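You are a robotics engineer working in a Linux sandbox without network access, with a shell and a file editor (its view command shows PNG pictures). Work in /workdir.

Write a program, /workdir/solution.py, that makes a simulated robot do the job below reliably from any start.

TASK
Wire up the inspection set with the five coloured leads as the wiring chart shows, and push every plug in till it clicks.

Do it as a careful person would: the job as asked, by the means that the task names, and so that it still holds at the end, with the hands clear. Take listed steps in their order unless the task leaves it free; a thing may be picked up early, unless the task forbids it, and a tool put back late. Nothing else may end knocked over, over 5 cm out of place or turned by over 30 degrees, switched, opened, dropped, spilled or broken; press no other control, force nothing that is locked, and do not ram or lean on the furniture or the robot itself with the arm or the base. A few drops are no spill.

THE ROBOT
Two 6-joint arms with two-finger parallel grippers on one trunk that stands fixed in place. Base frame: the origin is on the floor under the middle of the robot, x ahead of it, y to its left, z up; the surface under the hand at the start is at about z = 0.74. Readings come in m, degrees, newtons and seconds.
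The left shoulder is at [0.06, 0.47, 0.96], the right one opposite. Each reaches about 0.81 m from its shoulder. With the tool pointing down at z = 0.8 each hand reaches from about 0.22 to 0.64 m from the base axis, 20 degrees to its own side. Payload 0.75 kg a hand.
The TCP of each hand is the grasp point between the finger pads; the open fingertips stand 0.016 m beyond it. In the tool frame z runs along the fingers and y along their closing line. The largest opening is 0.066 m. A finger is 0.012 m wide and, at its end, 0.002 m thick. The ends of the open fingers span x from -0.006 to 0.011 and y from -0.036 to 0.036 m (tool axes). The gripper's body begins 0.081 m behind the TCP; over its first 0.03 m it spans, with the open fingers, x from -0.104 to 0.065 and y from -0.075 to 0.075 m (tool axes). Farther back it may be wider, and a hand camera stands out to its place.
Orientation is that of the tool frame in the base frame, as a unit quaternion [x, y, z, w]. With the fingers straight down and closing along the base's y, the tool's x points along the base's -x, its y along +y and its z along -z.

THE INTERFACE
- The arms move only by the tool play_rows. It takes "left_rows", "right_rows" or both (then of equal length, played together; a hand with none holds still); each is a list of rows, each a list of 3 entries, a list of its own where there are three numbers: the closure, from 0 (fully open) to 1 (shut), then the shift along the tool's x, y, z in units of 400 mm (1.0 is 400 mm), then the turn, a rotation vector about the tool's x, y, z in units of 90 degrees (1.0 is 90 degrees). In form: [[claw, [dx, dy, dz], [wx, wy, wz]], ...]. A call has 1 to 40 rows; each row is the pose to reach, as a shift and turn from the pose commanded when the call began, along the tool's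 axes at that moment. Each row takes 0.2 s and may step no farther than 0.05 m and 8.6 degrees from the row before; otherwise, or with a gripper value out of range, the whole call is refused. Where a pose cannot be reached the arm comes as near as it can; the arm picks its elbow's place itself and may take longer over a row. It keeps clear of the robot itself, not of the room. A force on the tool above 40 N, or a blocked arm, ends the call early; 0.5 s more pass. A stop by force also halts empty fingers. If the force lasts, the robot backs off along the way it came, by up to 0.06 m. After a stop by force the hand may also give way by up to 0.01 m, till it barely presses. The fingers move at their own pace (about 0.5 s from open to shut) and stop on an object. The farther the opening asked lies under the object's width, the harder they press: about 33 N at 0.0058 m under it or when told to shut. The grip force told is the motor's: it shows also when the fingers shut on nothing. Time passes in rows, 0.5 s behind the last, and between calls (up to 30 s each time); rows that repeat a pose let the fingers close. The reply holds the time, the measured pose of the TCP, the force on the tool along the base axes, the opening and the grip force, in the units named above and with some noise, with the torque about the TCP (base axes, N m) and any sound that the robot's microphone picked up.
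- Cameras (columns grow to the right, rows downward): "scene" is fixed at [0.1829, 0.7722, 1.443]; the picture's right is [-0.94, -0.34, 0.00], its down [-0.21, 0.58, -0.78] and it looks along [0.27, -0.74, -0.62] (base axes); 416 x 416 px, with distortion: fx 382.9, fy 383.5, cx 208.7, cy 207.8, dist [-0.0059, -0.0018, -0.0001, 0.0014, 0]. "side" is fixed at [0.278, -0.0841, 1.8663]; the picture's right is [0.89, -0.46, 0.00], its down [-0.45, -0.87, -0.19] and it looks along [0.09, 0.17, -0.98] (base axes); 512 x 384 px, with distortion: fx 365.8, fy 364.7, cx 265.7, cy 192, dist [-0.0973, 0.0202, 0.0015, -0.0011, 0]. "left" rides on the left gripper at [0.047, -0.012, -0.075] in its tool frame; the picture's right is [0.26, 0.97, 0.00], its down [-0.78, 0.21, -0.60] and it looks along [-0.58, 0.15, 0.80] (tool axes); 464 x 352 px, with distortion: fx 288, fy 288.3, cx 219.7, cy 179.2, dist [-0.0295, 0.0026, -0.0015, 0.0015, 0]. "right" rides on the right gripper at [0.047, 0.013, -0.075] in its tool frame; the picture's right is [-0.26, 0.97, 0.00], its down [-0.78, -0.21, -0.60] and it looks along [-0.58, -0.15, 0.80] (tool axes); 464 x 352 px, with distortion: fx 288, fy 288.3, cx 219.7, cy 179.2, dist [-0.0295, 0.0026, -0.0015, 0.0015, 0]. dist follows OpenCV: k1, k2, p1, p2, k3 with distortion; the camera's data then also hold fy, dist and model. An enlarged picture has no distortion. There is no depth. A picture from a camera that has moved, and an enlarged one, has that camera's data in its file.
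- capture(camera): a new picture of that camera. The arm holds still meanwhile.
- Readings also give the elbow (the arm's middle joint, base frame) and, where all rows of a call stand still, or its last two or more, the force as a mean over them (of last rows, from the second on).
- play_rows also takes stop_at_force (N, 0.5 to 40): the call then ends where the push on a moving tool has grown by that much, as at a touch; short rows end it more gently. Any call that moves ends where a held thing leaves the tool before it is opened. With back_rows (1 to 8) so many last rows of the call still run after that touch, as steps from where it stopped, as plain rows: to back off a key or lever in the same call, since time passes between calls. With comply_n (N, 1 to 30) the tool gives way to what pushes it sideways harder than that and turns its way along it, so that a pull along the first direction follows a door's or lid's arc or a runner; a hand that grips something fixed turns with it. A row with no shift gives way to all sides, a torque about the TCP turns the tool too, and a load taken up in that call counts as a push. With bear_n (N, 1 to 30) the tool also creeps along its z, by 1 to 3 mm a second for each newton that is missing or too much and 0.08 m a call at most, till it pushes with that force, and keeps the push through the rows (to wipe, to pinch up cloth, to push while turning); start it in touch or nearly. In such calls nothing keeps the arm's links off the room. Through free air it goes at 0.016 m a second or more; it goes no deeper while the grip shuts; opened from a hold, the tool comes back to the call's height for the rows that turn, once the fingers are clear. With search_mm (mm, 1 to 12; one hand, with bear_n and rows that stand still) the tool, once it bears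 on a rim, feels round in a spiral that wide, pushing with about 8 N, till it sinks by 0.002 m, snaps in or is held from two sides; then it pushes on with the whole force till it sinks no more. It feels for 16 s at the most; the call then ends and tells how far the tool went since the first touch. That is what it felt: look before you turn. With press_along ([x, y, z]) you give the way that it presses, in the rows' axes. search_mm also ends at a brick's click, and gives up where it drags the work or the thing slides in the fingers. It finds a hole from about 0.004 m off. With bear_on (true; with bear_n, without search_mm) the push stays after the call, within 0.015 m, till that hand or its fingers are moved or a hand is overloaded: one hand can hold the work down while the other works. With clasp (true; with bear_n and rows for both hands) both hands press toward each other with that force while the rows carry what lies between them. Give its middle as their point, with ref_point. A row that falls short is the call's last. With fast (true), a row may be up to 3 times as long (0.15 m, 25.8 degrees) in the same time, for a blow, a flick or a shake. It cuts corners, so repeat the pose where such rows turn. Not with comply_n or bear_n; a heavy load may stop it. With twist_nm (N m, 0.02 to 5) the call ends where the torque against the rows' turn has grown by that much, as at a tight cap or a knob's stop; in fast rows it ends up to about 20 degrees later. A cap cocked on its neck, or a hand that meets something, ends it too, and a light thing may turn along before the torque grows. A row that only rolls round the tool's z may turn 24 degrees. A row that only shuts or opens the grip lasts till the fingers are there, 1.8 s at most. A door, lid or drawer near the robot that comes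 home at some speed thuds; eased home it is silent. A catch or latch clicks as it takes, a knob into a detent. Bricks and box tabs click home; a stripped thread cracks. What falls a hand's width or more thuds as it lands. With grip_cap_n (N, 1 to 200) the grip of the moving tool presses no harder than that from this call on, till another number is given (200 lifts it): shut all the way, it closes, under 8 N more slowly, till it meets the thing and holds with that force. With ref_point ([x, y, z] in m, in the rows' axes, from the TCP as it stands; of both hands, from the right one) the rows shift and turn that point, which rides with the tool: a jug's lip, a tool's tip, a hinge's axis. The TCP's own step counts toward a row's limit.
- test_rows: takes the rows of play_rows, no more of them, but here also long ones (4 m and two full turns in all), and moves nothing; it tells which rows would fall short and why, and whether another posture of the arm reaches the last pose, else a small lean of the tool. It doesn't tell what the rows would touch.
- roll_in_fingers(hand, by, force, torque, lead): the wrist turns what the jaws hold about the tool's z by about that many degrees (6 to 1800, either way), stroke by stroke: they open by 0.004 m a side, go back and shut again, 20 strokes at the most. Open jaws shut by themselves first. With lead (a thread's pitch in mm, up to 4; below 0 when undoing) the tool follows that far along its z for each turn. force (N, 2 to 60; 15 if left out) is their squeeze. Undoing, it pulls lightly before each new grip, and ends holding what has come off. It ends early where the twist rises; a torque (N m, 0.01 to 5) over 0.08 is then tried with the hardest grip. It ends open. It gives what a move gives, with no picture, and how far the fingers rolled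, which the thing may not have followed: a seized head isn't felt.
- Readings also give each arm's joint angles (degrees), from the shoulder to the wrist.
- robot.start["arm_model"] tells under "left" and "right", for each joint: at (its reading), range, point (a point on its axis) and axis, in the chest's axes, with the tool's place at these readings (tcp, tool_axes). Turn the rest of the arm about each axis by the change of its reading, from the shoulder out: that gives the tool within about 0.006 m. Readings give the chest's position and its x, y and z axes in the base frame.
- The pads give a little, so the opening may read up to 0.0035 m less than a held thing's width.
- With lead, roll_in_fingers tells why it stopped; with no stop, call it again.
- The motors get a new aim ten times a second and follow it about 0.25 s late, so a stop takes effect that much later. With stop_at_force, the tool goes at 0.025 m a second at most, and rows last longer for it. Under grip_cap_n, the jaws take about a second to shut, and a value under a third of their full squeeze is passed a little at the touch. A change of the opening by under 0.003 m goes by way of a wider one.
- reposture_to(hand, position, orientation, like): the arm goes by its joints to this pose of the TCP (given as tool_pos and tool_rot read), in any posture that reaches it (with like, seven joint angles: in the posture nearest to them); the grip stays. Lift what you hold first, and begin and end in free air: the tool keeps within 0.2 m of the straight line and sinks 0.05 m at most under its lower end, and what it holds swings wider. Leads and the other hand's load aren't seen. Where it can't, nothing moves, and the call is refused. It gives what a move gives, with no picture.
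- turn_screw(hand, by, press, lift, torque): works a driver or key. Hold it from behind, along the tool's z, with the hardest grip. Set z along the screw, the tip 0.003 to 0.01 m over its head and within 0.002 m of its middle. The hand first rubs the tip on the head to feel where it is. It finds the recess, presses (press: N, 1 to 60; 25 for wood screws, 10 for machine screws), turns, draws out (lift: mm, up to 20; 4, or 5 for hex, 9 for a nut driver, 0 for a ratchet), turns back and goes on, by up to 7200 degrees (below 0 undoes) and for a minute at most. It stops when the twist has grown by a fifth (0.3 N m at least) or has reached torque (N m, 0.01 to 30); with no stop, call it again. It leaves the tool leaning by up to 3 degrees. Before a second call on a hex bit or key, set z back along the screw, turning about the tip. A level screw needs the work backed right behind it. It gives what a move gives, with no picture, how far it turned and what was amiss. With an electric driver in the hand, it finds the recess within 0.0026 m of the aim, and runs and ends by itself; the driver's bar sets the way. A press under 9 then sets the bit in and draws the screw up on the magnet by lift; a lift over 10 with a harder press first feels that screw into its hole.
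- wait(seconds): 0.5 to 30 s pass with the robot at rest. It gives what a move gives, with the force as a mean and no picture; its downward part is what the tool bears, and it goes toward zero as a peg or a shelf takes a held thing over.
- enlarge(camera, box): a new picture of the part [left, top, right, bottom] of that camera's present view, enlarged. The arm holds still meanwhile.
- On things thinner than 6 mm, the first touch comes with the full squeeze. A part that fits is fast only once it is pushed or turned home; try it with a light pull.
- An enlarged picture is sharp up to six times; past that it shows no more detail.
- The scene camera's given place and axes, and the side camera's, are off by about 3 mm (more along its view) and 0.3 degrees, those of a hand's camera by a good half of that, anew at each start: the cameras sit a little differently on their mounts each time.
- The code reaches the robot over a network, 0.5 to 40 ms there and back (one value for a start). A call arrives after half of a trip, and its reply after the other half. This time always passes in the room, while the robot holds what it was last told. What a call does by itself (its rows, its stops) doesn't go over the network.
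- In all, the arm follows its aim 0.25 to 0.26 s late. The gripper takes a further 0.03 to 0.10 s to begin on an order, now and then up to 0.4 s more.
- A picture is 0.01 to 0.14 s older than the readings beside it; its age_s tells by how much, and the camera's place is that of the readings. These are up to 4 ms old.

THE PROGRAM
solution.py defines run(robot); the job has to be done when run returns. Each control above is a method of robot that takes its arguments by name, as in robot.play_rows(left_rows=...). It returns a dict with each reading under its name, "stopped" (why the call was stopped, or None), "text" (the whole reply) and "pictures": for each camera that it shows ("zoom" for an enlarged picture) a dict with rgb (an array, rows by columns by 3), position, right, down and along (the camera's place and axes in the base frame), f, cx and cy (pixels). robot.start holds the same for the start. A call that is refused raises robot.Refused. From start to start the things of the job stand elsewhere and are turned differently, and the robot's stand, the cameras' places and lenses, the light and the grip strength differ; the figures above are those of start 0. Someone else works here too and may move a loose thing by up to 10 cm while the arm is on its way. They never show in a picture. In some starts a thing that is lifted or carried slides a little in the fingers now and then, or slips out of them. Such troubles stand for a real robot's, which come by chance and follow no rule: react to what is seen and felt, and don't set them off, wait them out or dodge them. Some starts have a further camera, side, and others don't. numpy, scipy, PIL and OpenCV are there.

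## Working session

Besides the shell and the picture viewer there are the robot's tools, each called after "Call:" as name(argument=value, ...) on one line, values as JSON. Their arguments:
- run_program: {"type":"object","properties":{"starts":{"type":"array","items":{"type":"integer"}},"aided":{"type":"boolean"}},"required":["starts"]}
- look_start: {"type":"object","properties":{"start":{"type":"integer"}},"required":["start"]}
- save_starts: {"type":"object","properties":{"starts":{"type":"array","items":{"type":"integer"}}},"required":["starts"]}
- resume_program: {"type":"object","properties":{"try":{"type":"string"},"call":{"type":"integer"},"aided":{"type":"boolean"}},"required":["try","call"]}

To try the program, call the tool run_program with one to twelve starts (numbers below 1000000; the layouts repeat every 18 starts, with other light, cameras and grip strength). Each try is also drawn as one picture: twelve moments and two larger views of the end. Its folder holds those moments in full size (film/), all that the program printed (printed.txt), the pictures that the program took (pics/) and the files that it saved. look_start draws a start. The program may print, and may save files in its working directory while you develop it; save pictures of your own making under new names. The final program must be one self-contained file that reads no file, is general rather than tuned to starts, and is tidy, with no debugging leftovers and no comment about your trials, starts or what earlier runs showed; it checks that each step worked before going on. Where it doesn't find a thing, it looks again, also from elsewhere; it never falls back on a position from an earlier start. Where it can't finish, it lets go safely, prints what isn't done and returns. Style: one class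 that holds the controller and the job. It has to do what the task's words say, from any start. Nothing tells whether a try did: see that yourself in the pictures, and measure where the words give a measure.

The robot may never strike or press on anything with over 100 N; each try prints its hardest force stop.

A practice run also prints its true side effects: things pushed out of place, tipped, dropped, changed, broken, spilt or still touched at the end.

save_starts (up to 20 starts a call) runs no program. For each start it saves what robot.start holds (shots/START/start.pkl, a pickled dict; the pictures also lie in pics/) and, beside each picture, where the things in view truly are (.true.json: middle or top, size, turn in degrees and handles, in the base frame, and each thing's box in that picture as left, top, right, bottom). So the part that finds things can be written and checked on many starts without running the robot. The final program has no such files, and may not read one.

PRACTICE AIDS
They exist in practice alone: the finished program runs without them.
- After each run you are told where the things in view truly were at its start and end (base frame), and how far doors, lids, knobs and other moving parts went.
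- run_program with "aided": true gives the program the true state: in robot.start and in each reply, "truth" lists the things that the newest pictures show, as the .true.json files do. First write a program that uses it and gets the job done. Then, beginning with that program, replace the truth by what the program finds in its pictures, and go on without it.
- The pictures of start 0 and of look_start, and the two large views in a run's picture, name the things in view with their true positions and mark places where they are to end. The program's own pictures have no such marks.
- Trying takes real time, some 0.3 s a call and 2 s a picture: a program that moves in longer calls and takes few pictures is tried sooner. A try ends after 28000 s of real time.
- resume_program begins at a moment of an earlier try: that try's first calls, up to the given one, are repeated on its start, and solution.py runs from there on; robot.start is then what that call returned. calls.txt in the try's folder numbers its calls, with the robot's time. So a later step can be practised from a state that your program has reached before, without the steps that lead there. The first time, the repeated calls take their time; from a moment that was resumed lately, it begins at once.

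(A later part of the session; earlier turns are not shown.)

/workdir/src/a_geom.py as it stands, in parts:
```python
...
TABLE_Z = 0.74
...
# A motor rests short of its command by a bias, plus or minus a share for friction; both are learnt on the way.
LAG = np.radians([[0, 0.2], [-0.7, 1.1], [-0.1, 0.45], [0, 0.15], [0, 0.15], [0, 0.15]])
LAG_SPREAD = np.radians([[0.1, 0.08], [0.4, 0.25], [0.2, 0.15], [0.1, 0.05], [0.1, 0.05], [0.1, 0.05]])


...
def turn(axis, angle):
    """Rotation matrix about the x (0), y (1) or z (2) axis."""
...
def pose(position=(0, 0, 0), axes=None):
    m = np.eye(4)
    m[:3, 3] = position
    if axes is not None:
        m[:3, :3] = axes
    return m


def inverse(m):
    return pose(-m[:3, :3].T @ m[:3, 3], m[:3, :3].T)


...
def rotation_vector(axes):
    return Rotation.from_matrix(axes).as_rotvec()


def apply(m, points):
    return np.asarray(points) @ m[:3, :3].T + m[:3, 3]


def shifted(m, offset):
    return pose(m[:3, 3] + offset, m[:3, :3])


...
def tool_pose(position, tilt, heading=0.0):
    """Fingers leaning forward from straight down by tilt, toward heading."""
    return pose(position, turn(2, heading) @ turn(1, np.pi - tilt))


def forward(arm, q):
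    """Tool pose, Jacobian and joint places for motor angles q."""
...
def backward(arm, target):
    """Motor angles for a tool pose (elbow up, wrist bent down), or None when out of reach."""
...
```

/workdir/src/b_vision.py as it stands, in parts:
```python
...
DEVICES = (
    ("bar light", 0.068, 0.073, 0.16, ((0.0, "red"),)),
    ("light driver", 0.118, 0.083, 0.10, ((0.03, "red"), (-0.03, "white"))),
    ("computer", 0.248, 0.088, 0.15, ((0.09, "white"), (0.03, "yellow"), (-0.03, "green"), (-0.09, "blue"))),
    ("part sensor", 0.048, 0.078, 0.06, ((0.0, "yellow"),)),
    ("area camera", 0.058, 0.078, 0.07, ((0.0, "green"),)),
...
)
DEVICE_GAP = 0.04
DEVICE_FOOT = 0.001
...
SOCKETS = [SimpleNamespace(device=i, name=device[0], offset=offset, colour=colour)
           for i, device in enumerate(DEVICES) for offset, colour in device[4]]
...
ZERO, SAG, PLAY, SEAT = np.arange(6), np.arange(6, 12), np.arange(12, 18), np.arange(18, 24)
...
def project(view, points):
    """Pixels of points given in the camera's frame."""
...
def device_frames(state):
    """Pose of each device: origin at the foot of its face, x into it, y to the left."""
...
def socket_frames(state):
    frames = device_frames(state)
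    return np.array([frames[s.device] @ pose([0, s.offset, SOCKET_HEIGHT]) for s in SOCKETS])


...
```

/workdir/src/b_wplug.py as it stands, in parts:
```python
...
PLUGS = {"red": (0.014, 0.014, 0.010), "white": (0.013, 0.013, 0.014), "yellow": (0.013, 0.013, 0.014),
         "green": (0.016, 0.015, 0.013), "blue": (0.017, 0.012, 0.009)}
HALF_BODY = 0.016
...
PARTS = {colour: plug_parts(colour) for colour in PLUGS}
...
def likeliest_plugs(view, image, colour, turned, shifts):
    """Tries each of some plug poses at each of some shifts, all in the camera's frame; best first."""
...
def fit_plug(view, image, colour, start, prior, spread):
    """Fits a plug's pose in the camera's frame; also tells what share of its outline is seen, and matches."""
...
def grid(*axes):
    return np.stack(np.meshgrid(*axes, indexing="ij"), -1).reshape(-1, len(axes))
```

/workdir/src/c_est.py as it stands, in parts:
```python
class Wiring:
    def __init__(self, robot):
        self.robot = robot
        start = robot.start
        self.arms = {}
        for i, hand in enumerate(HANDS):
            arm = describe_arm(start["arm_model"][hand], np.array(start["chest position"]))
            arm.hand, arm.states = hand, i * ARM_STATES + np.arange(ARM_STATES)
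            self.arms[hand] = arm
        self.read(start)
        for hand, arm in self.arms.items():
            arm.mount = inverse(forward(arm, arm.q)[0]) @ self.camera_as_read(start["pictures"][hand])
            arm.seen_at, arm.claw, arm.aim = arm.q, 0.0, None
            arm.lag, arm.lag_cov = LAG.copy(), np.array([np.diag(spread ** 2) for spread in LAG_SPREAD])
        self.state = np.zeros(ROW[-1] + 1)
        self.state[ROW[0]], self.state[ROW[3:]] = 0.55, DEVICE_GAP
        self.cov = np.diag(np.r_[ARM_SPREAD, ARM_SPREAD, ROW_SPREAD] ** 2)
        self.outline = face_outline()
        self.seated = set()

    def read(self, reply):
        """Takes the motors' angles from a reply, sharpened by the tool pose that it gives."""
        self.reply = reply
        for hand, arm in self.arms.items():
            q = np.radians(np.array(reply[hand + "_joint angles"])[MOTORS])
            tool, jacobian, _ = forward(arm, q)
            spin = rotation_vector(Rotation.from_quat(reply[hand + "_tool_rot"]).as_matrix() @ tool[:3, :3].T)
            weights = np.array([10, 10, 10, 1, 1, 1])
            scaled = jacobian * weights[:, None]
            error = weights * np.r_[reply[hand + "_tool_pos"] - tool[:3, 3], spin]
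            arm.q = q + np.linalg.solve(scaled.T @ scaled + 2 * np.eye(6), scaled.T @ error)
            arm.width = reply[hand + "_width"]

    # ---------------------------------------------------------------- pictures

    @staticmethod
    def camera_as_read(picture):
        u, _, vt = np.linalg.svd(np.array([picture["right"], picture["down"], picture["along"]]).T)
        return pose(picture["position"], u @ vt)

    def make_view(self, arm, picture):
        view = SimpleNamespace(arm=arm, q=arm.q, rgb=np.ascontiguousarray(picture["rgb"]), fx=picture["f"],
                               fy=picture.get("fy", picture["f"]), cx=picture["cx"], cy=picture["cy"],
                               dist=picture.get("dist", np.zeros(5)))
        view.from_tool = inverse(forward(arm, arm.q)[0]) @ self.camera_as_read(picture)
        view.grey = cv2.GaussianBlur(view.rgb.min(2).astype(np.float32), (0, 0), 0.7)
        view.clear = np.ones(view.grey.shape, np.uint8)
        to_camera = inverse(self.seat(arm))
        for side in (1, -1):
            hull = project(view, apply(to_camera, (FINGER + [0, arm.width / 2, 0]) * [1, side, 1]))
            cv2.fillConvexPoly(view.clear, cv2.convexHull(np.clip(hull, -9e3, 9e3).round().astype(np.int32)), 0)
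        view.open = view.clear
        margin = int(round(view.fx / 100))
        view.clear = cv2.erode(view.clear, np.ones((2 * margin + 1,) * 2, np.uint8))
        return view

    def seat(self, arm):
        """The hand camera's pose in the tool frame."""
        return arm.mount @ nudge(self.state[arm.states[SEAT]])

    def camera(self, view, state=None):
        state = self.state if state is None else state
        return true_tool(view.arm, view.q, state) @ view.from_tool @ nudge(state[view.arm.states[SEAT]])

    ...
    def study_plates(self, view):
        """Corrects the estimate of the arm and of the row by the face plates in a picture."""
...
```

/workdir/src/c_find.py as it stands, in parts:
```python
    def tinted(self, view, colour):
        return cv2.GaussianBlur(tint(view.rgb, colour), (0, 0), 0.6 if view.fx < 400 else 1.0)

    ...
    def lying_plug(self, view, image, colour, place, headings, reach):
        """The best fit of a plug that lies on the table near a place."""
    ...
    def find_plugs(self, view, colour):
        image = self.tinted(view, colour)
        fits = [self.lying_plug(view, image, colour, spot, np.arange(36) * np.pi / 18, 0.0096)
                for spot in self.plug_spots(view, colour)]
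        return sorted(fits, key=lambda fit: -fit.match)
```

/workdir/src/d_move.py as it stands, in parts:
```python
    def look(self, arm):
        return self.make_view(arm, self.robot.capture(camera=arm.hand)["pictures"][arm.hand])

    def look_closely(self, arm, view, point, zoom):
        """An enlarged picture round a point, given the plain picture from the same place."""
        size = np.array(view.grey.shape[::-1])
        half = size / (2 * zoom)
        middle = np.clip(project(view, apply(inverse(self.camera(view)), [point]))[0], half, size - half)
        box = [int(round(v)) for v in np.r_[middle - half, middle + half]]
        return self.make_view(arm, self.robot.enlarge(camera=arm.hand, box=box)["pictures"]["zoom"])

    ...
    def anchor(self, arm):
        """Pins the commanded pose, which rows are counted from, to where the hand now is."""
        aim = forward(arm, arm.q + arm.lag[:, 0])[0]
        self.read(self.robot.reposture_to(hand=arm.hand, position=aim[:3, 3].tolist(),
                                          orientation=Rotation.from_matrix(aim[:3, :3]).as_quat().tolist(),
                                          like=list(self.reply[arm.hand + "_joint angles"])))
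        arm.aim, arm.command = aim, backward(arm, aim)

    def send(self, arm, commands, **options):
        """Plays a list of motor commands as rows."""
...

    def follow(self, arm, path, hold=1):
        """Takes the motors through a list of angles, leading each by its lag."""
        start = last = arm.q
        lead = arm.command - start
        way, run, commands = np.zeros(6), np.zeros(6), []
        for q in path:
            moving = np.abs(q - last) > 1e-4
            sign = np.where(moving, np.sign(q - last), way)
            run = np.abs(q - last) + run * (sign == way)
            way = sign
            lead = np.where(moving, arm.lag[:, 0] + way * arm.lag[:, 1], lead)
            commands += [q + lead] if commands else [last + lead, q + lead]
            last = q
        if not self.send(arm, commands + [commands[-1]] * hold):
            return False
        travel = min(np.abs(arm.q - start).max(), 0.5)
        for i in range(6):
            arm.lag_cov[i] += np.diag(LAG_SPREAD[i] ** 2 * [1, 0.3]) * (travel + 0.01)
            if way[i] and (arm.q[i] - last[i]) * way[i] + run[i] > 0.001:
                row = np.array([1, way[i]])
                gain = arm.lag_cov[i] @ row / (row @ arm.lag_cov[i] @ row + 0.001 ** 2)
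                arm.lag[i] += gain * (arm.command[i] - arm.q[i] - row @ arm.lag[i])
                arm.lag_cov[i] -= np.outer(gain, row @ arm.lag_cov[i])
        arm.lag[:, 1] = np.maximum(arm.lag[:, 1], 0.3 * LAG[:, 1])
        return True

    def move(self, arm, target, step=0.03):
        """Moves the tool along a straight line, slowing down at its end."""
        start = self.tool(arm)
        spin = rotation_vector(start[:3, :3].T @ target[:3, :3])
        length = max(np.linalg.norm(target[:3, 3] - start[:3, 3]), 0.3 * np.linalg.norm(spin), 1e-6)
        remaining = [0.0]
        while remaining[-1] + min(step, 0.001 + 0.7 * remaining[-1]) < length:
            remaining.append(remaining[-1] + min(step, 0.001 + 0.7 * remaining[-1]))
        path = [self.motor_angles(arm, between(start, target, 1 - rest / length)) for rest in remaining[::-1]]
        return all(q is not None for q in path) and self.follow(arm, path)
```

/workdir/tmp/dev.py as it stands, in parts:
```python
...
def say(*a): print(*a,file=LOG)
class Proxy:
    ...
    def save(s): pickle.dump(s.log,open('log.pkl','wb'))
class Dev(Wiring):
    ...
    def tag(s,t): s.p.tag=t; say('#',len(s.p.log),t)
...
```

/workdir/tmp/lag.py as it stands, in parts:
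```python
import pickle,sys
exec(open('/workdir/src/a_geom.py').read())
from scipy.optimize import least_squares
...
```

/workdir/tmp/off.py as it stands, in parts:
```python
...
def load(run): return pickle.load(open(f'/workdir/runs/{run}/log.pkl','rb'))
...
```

View /workdir/tmp/a.png

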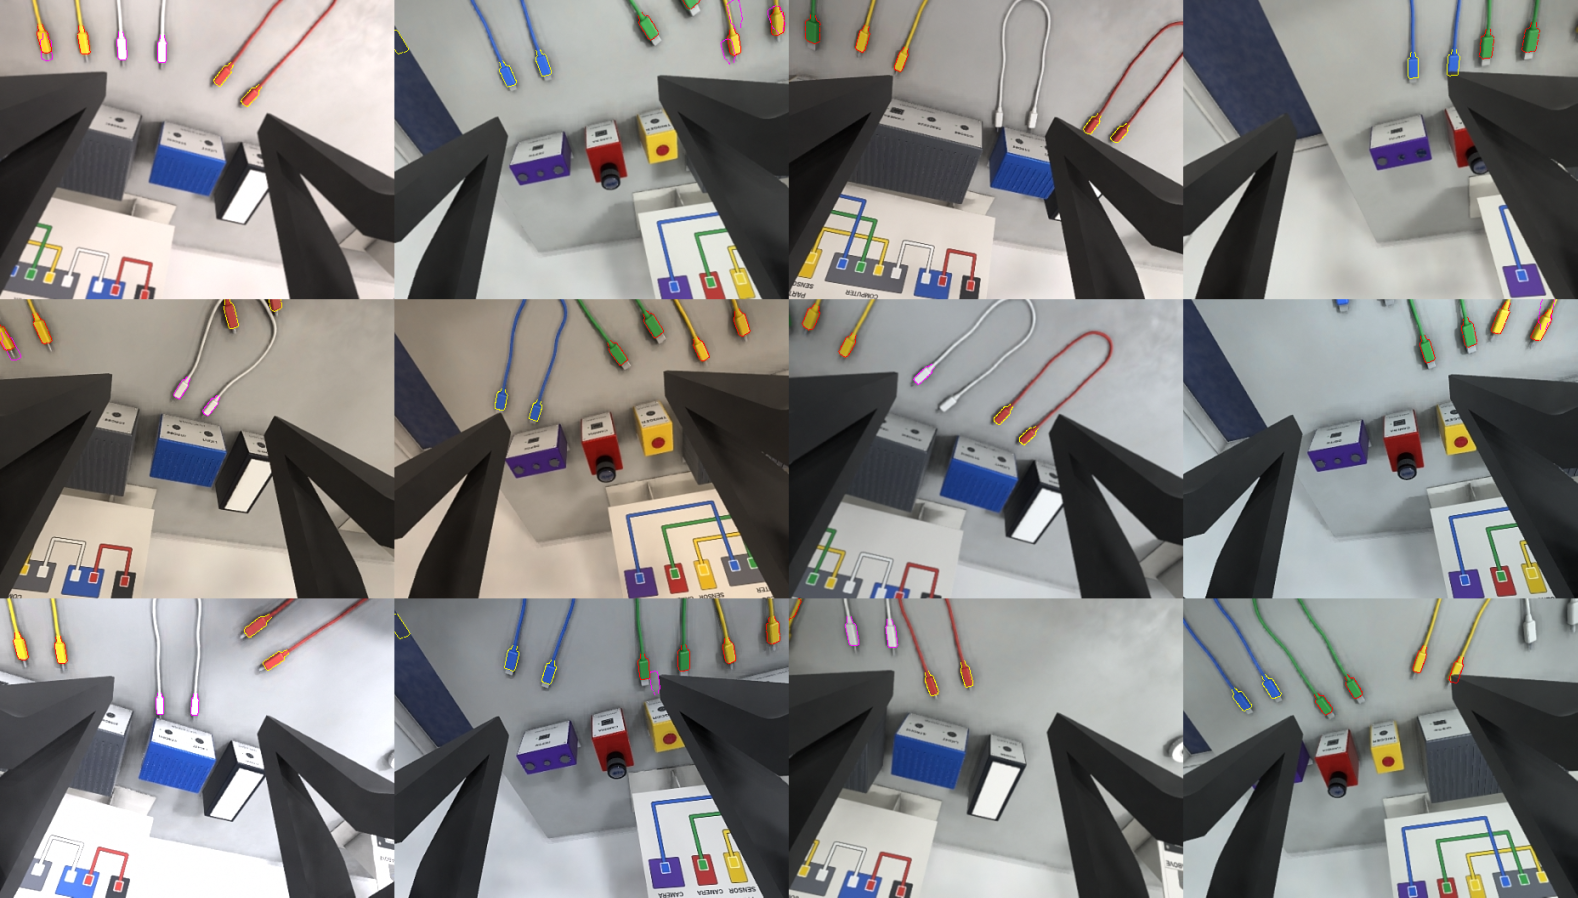

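```bash
cd /workdir; python3 - <<'EOF'
import pickle,numpy as np
s=pickle.load(open('shots/0/start.pkl','rb')); print(s['arm_model']['left']['range'],s['arm_model']['right']['range'],list(s.keys()))
s=open('src/c_est.py').read()
s=s.replace("arm.seen_at, arm.claw, arm.aim = arm.q, 0.0, None","arm.seen_at, arm.claw, arm.aim, arm.held = arm.q, 0.0, None, None")
s=s.replace("        self.seated = set()\n","        self.seated = set()\n        self.loose = {colour: [] for colour in PLUGS}\n        self.clicks = 0\n")
s=s.replace("        self.read(start)\n","        self.clicks = 0\n        self.read(start)\n",1).replace("        self.loose = {colour: [] for colour in PLUGS}\n        self.clicks = 0\n","        self.loose = {colour: [] for colour in PLUGS}\n")
s=s.replace("        self.reply = reply\n","        self.reply = reply\n        self.clicks += \"click\" in reply.get(\"text\", \"\").lower()\n")
s=s.replace("""        view.open = view.clear
        margin""","""        view.open = view.clear.copy()
        if arm.held:
            self.hide(view, inverse(view.from_tool) @ arm.mount @ arm.held.pose, arm.held.colour)
        sockets = inverse(self.camera(view)) @ socket_frames(self.state)
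        for k in self.seated:
            self.hide(view, sockets[k] @ pose([-HALF_BODY, 0, 0]), SOCKETS[k].colour)
        margin""")
s=s.replace("""    def seat(self, arm):""","""    @staticmethod
    def hide(view, plug, colour):
        corners = apply(plug, np.vstack(PARTS[colour]))
        if corners[:, 2].min() > 0.02:
            hull = np.clip(project(view, corners), -9e3, 9e3).round().astype(np.int32)
            cv2.fillConvexPoly(view.clear, cv2.convexHull(hull), 0)

    def seat(self, arm):""")
open('src/c_est.py','w').write(s)
s=open('src/a_geom.py').read()
s=s.replace("LAG = np.radians([[0, 0.2], [-0.7, 1.1], [-0.1, 0.45], [0, 0.15], [0, 0.15], [0, 0.15]])","LAG = np.radians([[0, 0.17], [-1.3, 1.1], [-0.3, 0.4], [0, 0.15], [0, 0.3], [0, 0.1]])")
s=s.replace("LAG_SPREAD = np.radians([[0.1, 0.08], [0.4, 0.25], [0.2, 0.15], [0.1, 0.05], [0.1, 0.05], [0.1, 0.05]])\n","LAG_SPREAD = np.radians([[0.1, 0.05], [0.4, 0.2], [0.2, 0.1], [0.2, 0.03], [0.15, 0.05], [0.2, 0.03]])\nLAG_NOISE = np.radians([0.08, 0.08, 0.15, 0.35, 0.2, 0.35])\nSTIFFNESS = np.array([165, 200, 300, 50, 90, 50])\n")
open('src/a_geom.py','w').write(s)
s=open('src/d_move.py').read()
a=s.index("    def follow("); b=s.index("    def move(")
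s=s[:a]+'''    def follow(self, arm, path, push=None):
        """Takes the motors through a list of angles, leading each by its lag and by what a push needs."""
        start = last = arm.q
        lead = np.clip(arm.command - start, arm.lag[:, 0] - arm.lag[:, 1], arm.lag[:, 0] + arm.lag[:, 1])
        strain = 0 if push is None else forward(arm, start)[1][:3].T @ push / STIFFNESS
        way, run, commands = np.zeros(6), np.zeros(6), []
        for q in path:
            moving = np.abs(q - last) > 2e-4
            sign = np.where(moving, np.sign(q - last), way)
            run = np.abs(q - last) + run * (sign == way)
            way = sign
            lead = np.where(moving, arm.lag[:, 0] + way * arm.lag[:, 1], lead)
            commands += [q + lead + strain] if commands else [last + lead + strain, q + lead + strain]
            last = q
        if not self.send(arm, commands + commands[-1:]):
            return False
        if push is None:
            self.learn_lag(arm, way, run + (arm.q - last) * way, np.abs(arm.q - start).max())
        return True

    @staticmethod
    def learn_lag(arm, way, gone, travel):
        """Updates each motor's lag from where it came to rest after its last stretch."""
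        for i in np.flatnonzero(way):
            arm.lag_cov[i] += np.diag(LAG_SPREAD[i] ** 2 * [1, 0.3]) * (min(travel, 0.5) + 0.03)
            row = np.array([1, way[i]])
            surprise = arm.command[i] - arm.q[i] - row @ arm.lag[i]
            if gone[i] > 0.001 or surprise * way[i] > 0:
                gain = arm.lag_cov[i] @ row / (row @ arm.lag_cov[i] @ row + LAG_NOISE[i] ** 2)
                arm.lag[i] += gain * surprise
                arm.lag_cov[i] -= np.outer(gain, row @ arm.lag_cov[i])
        arm.lag[:, 1] = np.clip(arm.lag[:, 1], 0.4 * LAG[:, 1], 2 * LAG[:, 1])

'''+s[b:]
s=s.replace("def move(self, arm, target, step=0.03):","def move(self, arm, target, step=0.03, push=None):").replace("and self.follow(arm, path)","and self.follow(arm, path, push)")
s+='''
    def grip(self, arm, opening):
        """Opens or shuts the fingers with the hand at rest."""
        arm.claw = float(np.clip(1 - opening / 0.066, 0, 1))
        return self.send(arm, [arm.command] * 4)
'''
open('src/d_move.py','w').write(s)
EOF
cat > src/e_job.py <<'EOF'

    # ---------------------------------------------------------------- planning

    def strain(self, arm, target):
        """How awkward a tool pose is for an arm; infinite where it is out of reach."""
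        q = backward(arm, target)
        if q is None or (q < arm.limits[:, 0] + 0.08).any() or (q > arm.limits[:, 1] - 0.08).any():
            return np.inf
        elbow, wrist = np.degrees([q[2], q[4]])
        if elbow < 35 or wrist < 12:
            return np.inf
        return (max(65 - elbow, 0) / 15) ** 2 + (max(32 - wrist, 0) / 10) ** 2

    def clearance(self, target, opening):
        """The least distance between the hand and the devices."""
        points = apply(target, hand_points(opening))
        least = np.inf
        for frame, (_, width, height, depth, _), extra in zip(device_frames(self.state), DEVICES, DEVICE_TOPS):
            half = np.array([depth, width, height + extra]) / 2
            beyond = np.abs(apply(inverse(frame), points) - half * [1, 0, 1]) - half
            least = min(least, (np.linalg.norm(np.maximum(beyond, 0), axis=1) + np.minimum(beyond.max(1), 0)).min())
        return least

    @staticmethod
    def hold_pose(colour, tilt, along=0.0):
        """The tool's pose in a plug's frame, with the fingertips just over the table."""
        tool = tool_pose([0, 0, 0], tilt)
        tip = apply(tool, [0.0035, 0, 0.016])
        return shifted(tool, [along + 0.002, 0, 0.0022 + 0.0045 * np.sin(tilt) - PLUGS[colour][1] / 2] - tip)

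    def plan(self, colour, plug, k):
        """The best hand and hold for taking a plug from where it lies to a socket, with their cost."""
        home = socket_frames(self.state)[k] @ pose([-HALF_BODY, 0, 0])
        best = (np.inf, None, None)
        for arm in self.arms.values():
            for tilt in np.radians(np.arange(10, 51, 5)):
                hold = self.hold_pose(colour, tilt)
                cost = ((np.degrees(tilt) - 28) / 15) ** 2 + self.strain(arm, home @ hold)
                cost += 0.5 * self.strain(arm, plug @ hold) + 0.2 * self.strain(arm, home @ pose([-0.05, 0, 0.03]) @ hold)
                if cost < best[0] and min(self.clearance(home @ hold, 0.03), self.clearance(plug @ hold, 0.034)) > 0.004:
                    best = (cost, arm, hold)
        return best

    # ---------------------------------------------------------------- the job

    def park(self, arm):
        arm.claw = 0.0
        here = self.tool(arm)
        if here[2, 3] < 0.88:
            self.move(arm, shifted(here, [-0.02, 0, 0.89 - here[2, 3]]))
        self.move(arm, tool_pose([0.32, 0.38 * np.sign(arm.shoulder[1]), 0.98], 0.1))
        self.anchor(arm)

    def study_row(self):
        for arm in self.arms.values():
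            side = np.sign(arm.shoulder[1])
            for x, y, z, tilt, heading in ((0.33, 0.18, 0.93, 48, 0), (0.42, 0.05, 0.86, 40, 0),
                                           (0.44, 0.33, 0.86, 22, 0), (0.44, 0.2, 0.85, 28, -20)):
                self.move(arm, tool_pose([x, y * side, z], np.radians(tilt), np.radians(heading * side)))
                self.study_plates(self.look(arm))
            self.park(arm)

    def look_at(self, arm, place):
        """Brings the camera over a place on the table."""
        for tilt in np.radians([0, 10, 20, 30]):
            target = tool_pose([*place[:2], TABLE_Z], tilt) @ pose([0.055, 0, -0.24])
            if self.strain(arm, target) < 4:
                return self.move(arm, target)
        return False

    def spot_plugs(self, arm, colour):
        """The plugs of a colour that lie in sight, each confirmed in an enlarged picture."""
        view = self.look(arm)
        self.study_plates(view)
        plugs = []
        for fit in self.find_plugs(view, colour)[:3]:
            if fit.match > 0.4 and fit.seen > 0.6 and all(apart(fit.pose, other) > 0.012 for other in plugs):
                close = self.look_closely(arm, view, fit.pose[:3, 3], 4)
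                fit = self.lying_plug(close, self.tinted(close, colour), colour, fit.pose[:3, 3],
                                      heading_of(fit.pose) + np.arange(36) * np.pi / 18, 0.006)
                if fit.match > 0.65:
                    plugs.append(fit.pose)
        return plugs

    def search(self, colour, wanted):
        """Looks over the table, nearest to the likely place first, till so many loose plugs are found."""
        sockets = socket_frames(self.state)[[s.colour == colour for s in SOCKETS], :3, 3]
        likely = self.loose[colour][0][:3, 3] if self.loose[colour] else sockets.mean(0) - [0.09, 0, 0]
        places = grid([0.47, 0.38, 0.29], np.arange(-0.45, 0.56, 0.125), [TABLE_Z])
        places = [likely] + sorted(places, key=lambda place: np.linalg.norm(place - likely))
        found = []
        for place in places:
            arm = self.use(self.arms["left" if place[1] > 0 else "right"])
            if self.look_at(arm, place):
                found += [plug for plug in self.spot_plugs(arm, colour)
                          if all(apart(plug, other) > 0.03 for other in found)]
            if len(found) >= wanted:
                break
        self.loose[colour] = found
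        return found

    def use(self, arm):
        if self.working not in (None, arm):
            self.park(self.working)
        self.working = arm
        return arm

    def sight_plug(self, arm, colour, plug, reach):
        """Measures a lying plug anew from close by."""
        view = self.look(arm)
        self.study_plates(view)
        fit = self.lying_plug(view, self.tinted(view, colour), colour, plug[:3, 3],
                              heading_of(plug) + np.radians([-10, -5, 0, 5, 10]), reach)
        return fit.pose if fit.match > 0.6 and fit.seen > 0.5 else None

    def pick(self, arm, colour, plug, hold):
        arm.claw = 1 - (PLUGS[colour][0] + 0.02) / 0.066
        above = plug @ hold @ pose([0.012, 0, -0.07])
        self.move(arm, shifted(above, [0, 0, 0.04]))
        for stand, reach in (([0.012, 0, -0.07], 0.018), ([0.002, 0, -0.025], 0.006)):
            self.move(arm, level(plug, colour) @ hold @ pose(stand))
            plug = self.sight_plug(arm, colour, plug, reach)
            if plug is None:
                return False
        goal = pose(plug[:3, 3], turn(2, heading_of(plug))) @ hold
        for _ in range(4):
            self.move(arm, goal, step=0.008)
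            miss = apply(inverse(plug), self.tool(arm)[:3, 3]) - hold[:3, 3]
            if (np.abs(miss) < [0.003, 0.0015, 0.0012]).all():
                break
        lying = inverse(self.tool(arm)) @ plug
        self.grip(arm, 0.0)
        if abs(arm.width - PLUGS[colour][0] + 0.001) > 0.0025:
            return False
        pitch = np.arctan2(-lying[0, 0], lying[2, 0]) - np.arctan2(-hold[0, 0], hold[0, 2])
        square = pose(lying[:3, 3] * [1, 0, 1], turn(1, -pitch) @ hold[:3, :3].T)
        arm.held = SimpleNamespace(colour=colour, pose=inverse(self.seat(arm)) @ square)
        return True

    def held_plug(self, arm):
        return self.tool(arm) @ self.seat(arm) @ arm.held.pose

    def check_hold(self, arm, view):
        """Measures how the plug sits in the fingers."""
        held = arm.held
        close = self.look_closely(arm, view, apply(self.held_plug(arm), [-0.008, 0, 0]), 3)
        to_close = inverse(close.from_tool) @ arm.mount
        image, guess = self.tinted(close, held.colour), to_close @ held.pose
        spread = [0.004, 0.001, 0.003, 0.01, 0.12, 0.015]
        fit = fit_plug(close, image, held.colour, guess, guess, spread)
        if fit.match < 0.75:
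            turned = [guess @ pose(axes=turn(1, pitch)) for pitch in np.radians(np.arange(-30, 31, 5))]
            shifts = grid(np.arange(-0.016, 0.0161, 0.001), [0], np.arange(-0.007, 0.0071, 0.001)) @ guess[:3, :3].T
            fits = [fit_plug(close, image, held.colour, start, start, spread)
                    for start in likeliest_plugs(close, image, held.colour, turned, shifts)[:4]]
            fit = max([fit] + fits, key=lambda other: other.match)
        if fit.match > 0.5:
            held.pose = inverse(to_close) @ fit.pose
        return fit.match

    def tip_in_socket(self, arm, k):
        """The pose of the held plug's tip in a socket's frame."""
        tip = self.held_plug(arm) @ pose([HALF_BODY + PLUGS[arm.held.colour][2], 0, 0])
        return inverse(socket_frames(self.state)[k]) @ tip

    def bring_tip(self, arm, k, place, **options):
        """Moves the held plug's tip to a place in a socket's frame, square to the socket."""
        plug = socket_frames(self.state)[k] @ pose(place) @ pose([-HALF_BODY - PLUGS[arm.held.colour][2], 0, 0])
        return self.move(arm, plug @ inverse(self.seat(arm) @ arm.held.pose), **options)

    def watch(self, arm):
        view = self.look(arm)
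        self.study_plates(view)
        return self.check_hold(arm, view)
EOF
cat >> src/b_wplug.py <<'EOF'


def apart(a, b):
    return np.linalg.norm(a[:2, 3] - b[:2, 3])


def heading_of(frame):
    return np.arctan2(frame[1, 0], frame[0, 0])


def level(plug, colour):
    return pose([*plug[:2, 3], TABLE_Z + PLUGS[colour][1] / 2], turn(2, heading_of(plug)))


def hand_points(opening):
    """Points on the fingers and the gripper's body, in the tool frame."""
    finger = np.vstack([grid([-0.002, 0.009], [0, 0.003], [0.016]), grid([-0.011, 0.015], [0, 0.028], [-0.022]),
                        grid([-0.019, 0.02], [0, 0.042], [-0.05])]) + [0, opening / 2, 0]
    body = grid(np.linspace(-0.104, 0.065, 9), np.linspace(-0.075, 0.075, 7), [-0.081, -0.11])
    return np.vstack([finger, finger * [1, -1, 1], body])
EOF
sed -i 's/^DEVICE_GAP = 0.04/DEVICE_TOPS = (0, 0, 0, 0.005, 0.045, 0.003)\nDEVICE_GAP = 0.04/' src/b_vision.py
sed -i 's/^        self.seated = set()/        self.seated, self.working = set(), None/' src/c_est.py
sed -i 's/if self.working not in (None, arm):/if self.working and self.working is not arm:/' src/e_job.py
cat > tmp/e6.py <<'EOF'
def rep(m,a,k,t=''):
    T=m.tip_in_socket(a,k); G=m.seat(a)@a.held.pose
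    say('   ',t,'tip',T[:3,3]*1000,'rot',np.degrees(rotation_vector(T[:3,:3])),'grip',G[:3,3]*1000,np.degrees(rotation_vector(G[:3,:3].T@tool_pose([0,0,0],np.radians(30))[:3,:3].T)),'F',m.reply[a.hand+'_force'],'w',a.width,'play',np.degrees(m.state[a.states[PLAY]]))
def run(robot):
    m=Dev(robot); rad=np.radians
    try:
        for a in m.arms.values(): m.anchor(a); m.park(a)
        m.study_row()
        for c in PLUGS:
            ks=[k for k,s in enumerate(SOCKETS) if s.colour==c]
            for n in (2,1):
                m.tag('search '+c); plugs=sorted(m.search(c,n),key=lambda p:-p[1,3]); say([(p[:3,3]*1000,np.degrees(heading_of(p))) for p in plugs])
                if not plugs: break
                k=ks[2-n]; plug=plugs[0]; m.loose[c]=plugs[1:]
                cost,a,hold=m.plan(c,plug,k); say('plan',cost,a and a.hand,hold)
                if a is None: continue
                m.use(a); m.tag('pick '+c)
                if not m.pick(a,c,plug,hold): say('pick failed',a.width); m.grip(a,.035); m.move(a,shifted(m.tool(a),[0,0,.06])); continue
                rep(m,a,k); m.tag('carry'); m.move(a,shifted(m.tool(a),[-.01,0,.05])); say(m.watch(a)); rep(m,a,k)
                m.bring_tip(a,k,[-.045,0,.025]); say(m.watch(a)); rep(m,a,k)
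                m.tag('align')
                for x in (-.02,-.012,-.007,-.004):
                    m.bring_tip(a,k,[x,0,0]); rep(m,a,k); say(m.watch(a)); rep(m,a,k,'seen')
                for i in range(5):
                    m.bring_tip(a,k,[-.002,0,0]); rep(m,a,k)
                    if np.linalg.norm(m.tip_in_socket(a,k)[1:3,3])<.0006: break
                m.tag('push'); F=0; L=PLUGS[c][2]; c0=m.clicks
                for i in range(12):
                    d=m.tip_in_socket(a,k)[0,3]
                    ok=m.bring_tip(a,k,[min(d+.004,L+.001),0,0],push=np.array([F,0,0.])); rep(m,a,k,f'F{F}'); say([l for l in m.reply['text'].split('\n') if 'sound' in l or 'click' in l])
                    if m.clicks>c0 or not ok: break
                    if m.tip_in_socket(a,k)[0,3]-d<.0015: F+=4
                    if F>(24 if d>.002 else 8): break
                say(m.watch(a)); rep(m,a,k,'seen')
                m.tag('release'); m.send(a,[a.q+a.lag[:,0]]*2); rep(m,a,k)
                if m.clicks>c0: m.seated.add(k)
                a.held=None; m.grip(a,PLUGS[c][0]+.014); m.move(a,m.tool(a)@pose([0,0,-.04])); m.look(a); m.move(a,shifted(m.tool(a),[-.02,0,.06])); a.claw=0.
        m.park(m.working)
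    except Exception: traceback.print_exc()
    finally: m.p.save()
EOF
cat src/*.py tmp/dev.py tmp/e6.py > solution.py; python3 -c "import solution"; rm -f dev.txt
```

```text
[[-175.0, 175.0], [-104.0, 70.0], [0.0, 0.0], [2.0, 178.0], [-175.0, 175.0], [-105.0, 126.0], [-175.0, 175.0]] [[-175.0, 175.0], [-104.0, 70.0], [0.0, 0.0], [2.0, 178.0], [-175.0, 175.0], [-105.0, 126.0], [-175.0, 175.0]] ['stopped', 'text', 'time', 'left_tool_pos', 'left_tool_rot', 'left_force', 'left_ft_torque', 'left_width', 'left_gripper_force', 'left_joint angles', 'left_elbow', 'right_tool_pos', 'right_tool_rot', 'right_force', 'right_ft_torque', 'right_width', 'right_gripper_force', 'right_joint angles', 'right_elbow', 'chest position', 'chest axes', 'pictures', 'arm_model']
```

Call:
run_program(starts=[0], aided=true)

```text
start 0: the program ran to its end; ended at 675 s after 498 calls; force stops 2, the hardest at 53 N; side effects: none; picture: runs/010_start0/film.png
truly, at the start (base frame, m): red lead middle [0.383, 0.244, 0.743]; red plug middle [0.453, 0.342, 0.747], turned -51.0 degrees; red plug middle [0.493, 0.292, 0.747], turned -51.0 degrees; white lead middle [0.362, 0.096, 0.743]; white plug middle [0.463, 0.166, 0.746], turned -71.0 degrees; white plug middle [0.484, 0.106, 0.746], turned -71.0 degrees; yellow lead middle [0.37, 0.01, 0.743]; yellow plug middle [0.482, 0.062, 0.746], turned -80.0 degrees; yellow plug middle [0.492, -0.001, 0.746], turned -80.0 degrees; green lead middle [0.316, -0.132, 0.743]; green plug middle [0.438, -0.114, 0.747], turned -97.0 degrees; green plug middle [0.43, -0.178, 0.747], turned -97.0 degrees; blue lead middle [0.227, -0.283, 0.742]; blue plug middle [0.335, -0.23, 0.746], turned -80.0 degrees; blue plug middle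 [0.347, -0.293, 0.746], turned -79.0 degrees
truly, at the end (base frame, m): red lead middle [0.415, 0.363, 0.761]; red plug middle [0.529, 0.415, 0.78], turned -90.0 degrees; red plug middle [0.529, 0.31, 0.78], turned -90.0 degrees; white lead middle [0.415, 0.198, 0.761]; white plug middle [0.531, 0.25, 0.78], turned -90.0 degrees; white plug middle [0.531, 0.145, 0.78], turned -90.0 degrees; yellow lead middle [0.43, -0.07, 0.757]; yellow plug middle [0.53, 0.085, 0.78], turned -89.0 degrees; yellow plug middle [0.474, -0.219, 0.746], turned -151.0 degrees; green lead middle [0.387, -0.163, 0.745]; green plug middle [0.498, -0.211, 0.749], turned -123.0 degrees; green plug middle [0.493, -0.184, 0.747], turned -88.0 degrees; blue lead middle [0.453, -0.193, 0.77]; blue plug middle [0.528, -0.035, 0.78], turned -89.0 degrees; blue plug middle [0.529, -0.35, 0.78], turned -90.0 degrees; screw-in filter middle [0.34, 0.71, 0.746], turned -90.0 degrees
```

View /workdir/runs/010_start0/film.png

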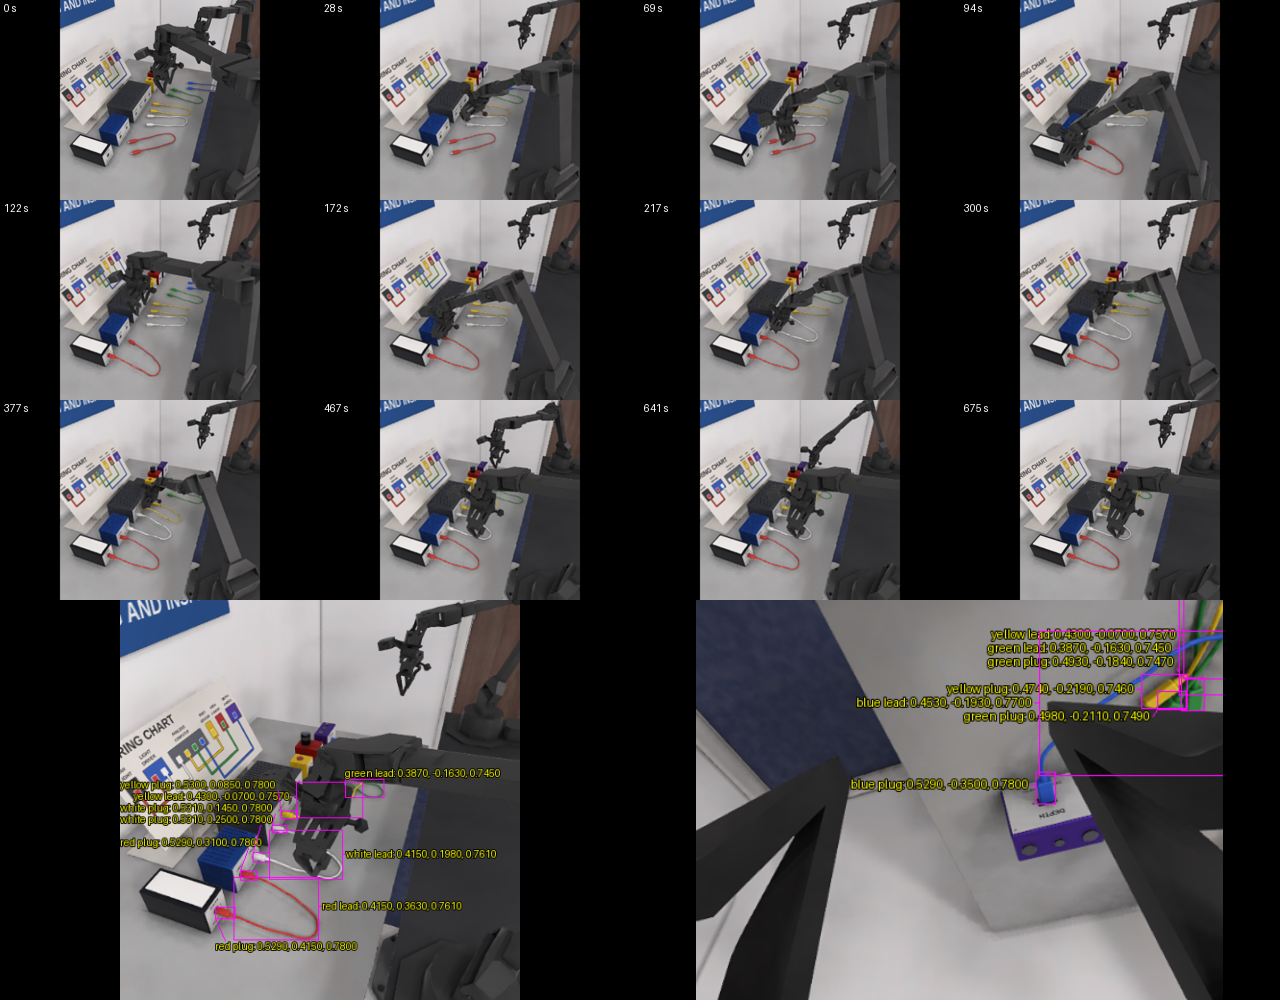

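```bash
cd /workdir; grep -v -E "^[0-9]+ [lr] " runs/010_start0/dev.txt | grep -v "^\[\]" | sed 's/ play .*//' | sed 's/  */ /g' | cut -c1-170 | sed -n '1,62p'
```

```text
# 29 search red
[(array([446.39, 345.41, 745.2 ]), np.float64(39.717699266728154)), (array([486.9 , 295.89, 746.04]), np.float64(39.811822994127134))]
plan 0.7592448507984736 left [[-0.97 0. 0.26 0. ]
 [ 0. 1. 0. 0. ]
 [-0.26 0. -0.97 0.01]
 [ 0. 0. 0. 1. ]]
# 34 pick red
 tip [-69.13 -55.78 -34.21] rot [ 0.11 -0.48 39.8 ] grip [ 4.76 0. 11.4 ] [-0. 15.37 -0. ] F [-3.5, 1.8, 1.0] w 0.0128
# 41 carry
0.775
 tip [-82.16 -55.07 15.79] rot [ 1. -1.27 40.36] grip [ 4.92 1.49 10.28] [-0.09 16.6 -0.61] F [3.6, -1.7, -2.3] w 0.0128
0.75
 tip [-46.31 0.05 24.51] rot [0.32 0.47 0.37] grip [5.11 0.84 9.68] [-0.2 16.33 -0.75] F [-3.8, 0.5, 1.3] w 0.0128
# 47 align
 tip [-19.45 -0.13 0.82] rot [ 0.14 -0.06 0.12] grip [5.11 0.84 9.68] [-0.2 16.33 -0.75] F [-4.6, -0.2, 1.6] w 0.0128
0.725
 seen tip [-19.24 0.03 0.4 ] rot [0.13 0.41 0.1 ] grip [4.97 1.01 9.93] [-0.2 15.86 -0.73] F [-4.6, -0.2, 1.6] w 0.0128
 tip [-12.27 0.34 0.4 ] rot [-0.09 0.2 -0.09] grip [4.97 1.01 9.93] [-0.2 15.86 -0.73] F [-4.8, 1.4, 1.3] w 0.0128
0.725
 seen tip [-12.26 0.32 0.29] rot [-0.1 0.45 -0.24] grip [4.95 1.06 9.93] [-0.21 15.61 -0.58] F [-4.8, 1.4, 1.3] w 0.0128
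 tip [-5.34 -0.69 1.66] rot [ 0.03 -0.29 -0.16] grip [4.95 1.06 9.93] [-0.21 15.61 -0.58] F [-4.5, 1.1, 0.8] w 0.0128
0.725
 seen tip [-5.52 -0.8 1.73] rot [ 0.06 -0.26 -0.23] grip [5.1 0.97 9.8 ] [-0.25 15.58 -0.52] F [-4.5, 1.1, 0.8] w 0.0128
 tip [-4.92 1.43 -0.62] rot [ 0.16 0.07 -0.12] grip [5.1 0.97 9.8 ] [-0.25 15.58 -0.52] F [-4.5, 0.7, 0.7] w 0.0128
0.725
 seen tip [-4.77 1.4 -0.57] rot [ 0.22 0.3 -0.09] grip [4.92 0.94 9.69] [-0.31 15.35 -0.56] F [-4.5, 0.7, 0.7] w 0.0128
 tip [-1.72 -0.22 0.16] rot [-0.17 -0.03 -0.06] grip [4.92 0.94 9.69] [-0.31 15.35 -0.56] F [-4.5, 0.4, 0.6] w 0.0128
# 60 push
 F0 tip [ 2.19 -0.2 -0.94] rot [ 0.01 0.29 -0.05] grip [4.92 0.94 9.69] [-0.31 15.35 -0.56] F [-4.9, 0.5, 0.9] w 0.0128
 F0 tip [ 3.98 0.19 -0.49] rot [ 0.07 0.4 -0.06] grip [4.92 0.94 9.69] [-0.31 15.35 -0.56] F [-7.0, 1.7, 3.1] w 0.0127
 F0 tip [ 6.13 0.12 -0.4 ] rot [0.04 0.27 0.05] grip [4.92 0.94 9.69] [-0.31 15.35 -0.56] F [-8.3, 0.5, 4.9] w 0.0127
 F0 tip [ 6.2 0.19 -0.37] rot [-0.15 0.72 -0.03] grip [4.92 0.94 9.69] [-0.31 15.35 -0.56] F [-9.3, 0.2, 2.5] w 0.0127
 F4 tip [ 7.62 0.38 -0.56] rot [0.06 0.42 0.07] grip [4.92 0.94 9.69] [-0.31 15.35 -0.56] F [-14.6, 1.6, 5.4] w 0.0127
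 F8 tip [11.88 0.24 -0.31] rot [ 0.04 -0.24 0.01] grip [4.92 0.94 9.69] [-0.31 15.35 -0.56] F [-19.2, 0.8, 2.8] w 0.0127
 F8 tip [11.86 0.24 -0.06] rot [-0.03 -0.13 0.04] grip [4.92 0.94 9.69] [-0.31 15.35 -0.56] F [-10.4, 0.0, -3.9] w 0.0127
 F12 tip [11.78 0.24 -0.07] rot [-0.03 -0.12 0.04] grip [4.92 0.94 9.69] [-0.31 15.35 -0.56] F [-8.2, -0.5, -5.7] w 0.0127
 F16 tip [11.78 0.24 0.02] rot [-0.01 -0.13 0.1 ] grip [4.92 0.94 9.69] [-0.31 15.35 -0.56] F [-13.0, 0.0, -7.3] w 0.0127
 F20 tip [11.92 0.28 0.04] rot [ 0.02 -0.21 0.11] grip [4.92 0.94 9.69] [-0.31 15.35 -0.56] F [-16.4, 0.4, -5.2] w 0.0127
 F24 tip [12.02 0.32 0.14] rot [-0.13 -0.26 0.1 ] grip [4.92 0.94 9.69] [-0.31 15.35 -0.56] F [-25.1, 0.3, -8.3] w 0.0127
0.75
 seen tip [10.93 0.09 -0.21] rot [-0.2 -1.64 -0.58] grip [5.1 1.08 9.6 ] [-0.37 16.92 0.21] F [-25.1, 0.3, -8.3] w 0.0127
# 73 release
 tip [10.85 0.01 -0.5 ] rot [-0.34 -1.59 -0.4 ] grip [5.1 1.08 9.6 ] [-0.37 16.92 0.21] F [-3.8, 1.0, 5.5] w 0.0127
# 78 search red
[(array([490.19, 302.71, 745.43]), np.float64(-13.071122047280024))]
plan 0.881630764181297 left [[-0.97 0. 0.26 0. ]
 [ 0. 1. 0. 0. ]
 [-0.26 0. -0.97 0.01]
 [ 0. 0. 0. 1. ]]
# 81 pick red
 tip [-20. -17.29 -33.84] rot [ -0.04 -0.88 -13.29] grip [ 4.56 0. 11.97] [-0. 15.43 -0. ] F [-0.2, 0.1, 0.9] w 0.0126
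# 88 carry
0.725
 tip [-31.77 -16.32 18.75] rot [ -0.42 -2.56 -14.3 ] grip [5.02 1.02 8.85] [-0.07 17.02 0.99] F [4.1, -1.5, -3.0] w 0.0126
0.675
 tip [-46. 0.45 24.76] rot [ 0.21 -1.38 -0.42] grip [4.63 0.75 8.8 ] [ 0. 18.46 1.33] F [3.6, -1.1, -2.5] w 0.0126
# 94 align
 tip [-20.71 -0.08 -0.39] rot [-0.06 0.11 -0.17] grip [4.63 0.75 8.8 ] [ 0. 18.46 1.33] F [-4.0, 1.3, 0.1] w 0.0126
0.725
 seen tip [-20.71 0.26 -0.99] rot [-0.06 0.53 -0.01] grip [4.72 1.03 9.21] [ 0.03 18.03 1.19] F [-4.0, 1.3, 0.1] w 0.0126
 tip [-12.1 0.18 -0.81] rot [ 0.04 0.22 -0.05] grip [4.72 1.03 9.21] [ 0.03 18.03 1.19] F [-4.4, 1.3, 1.1] w 0.0126
0.7
```

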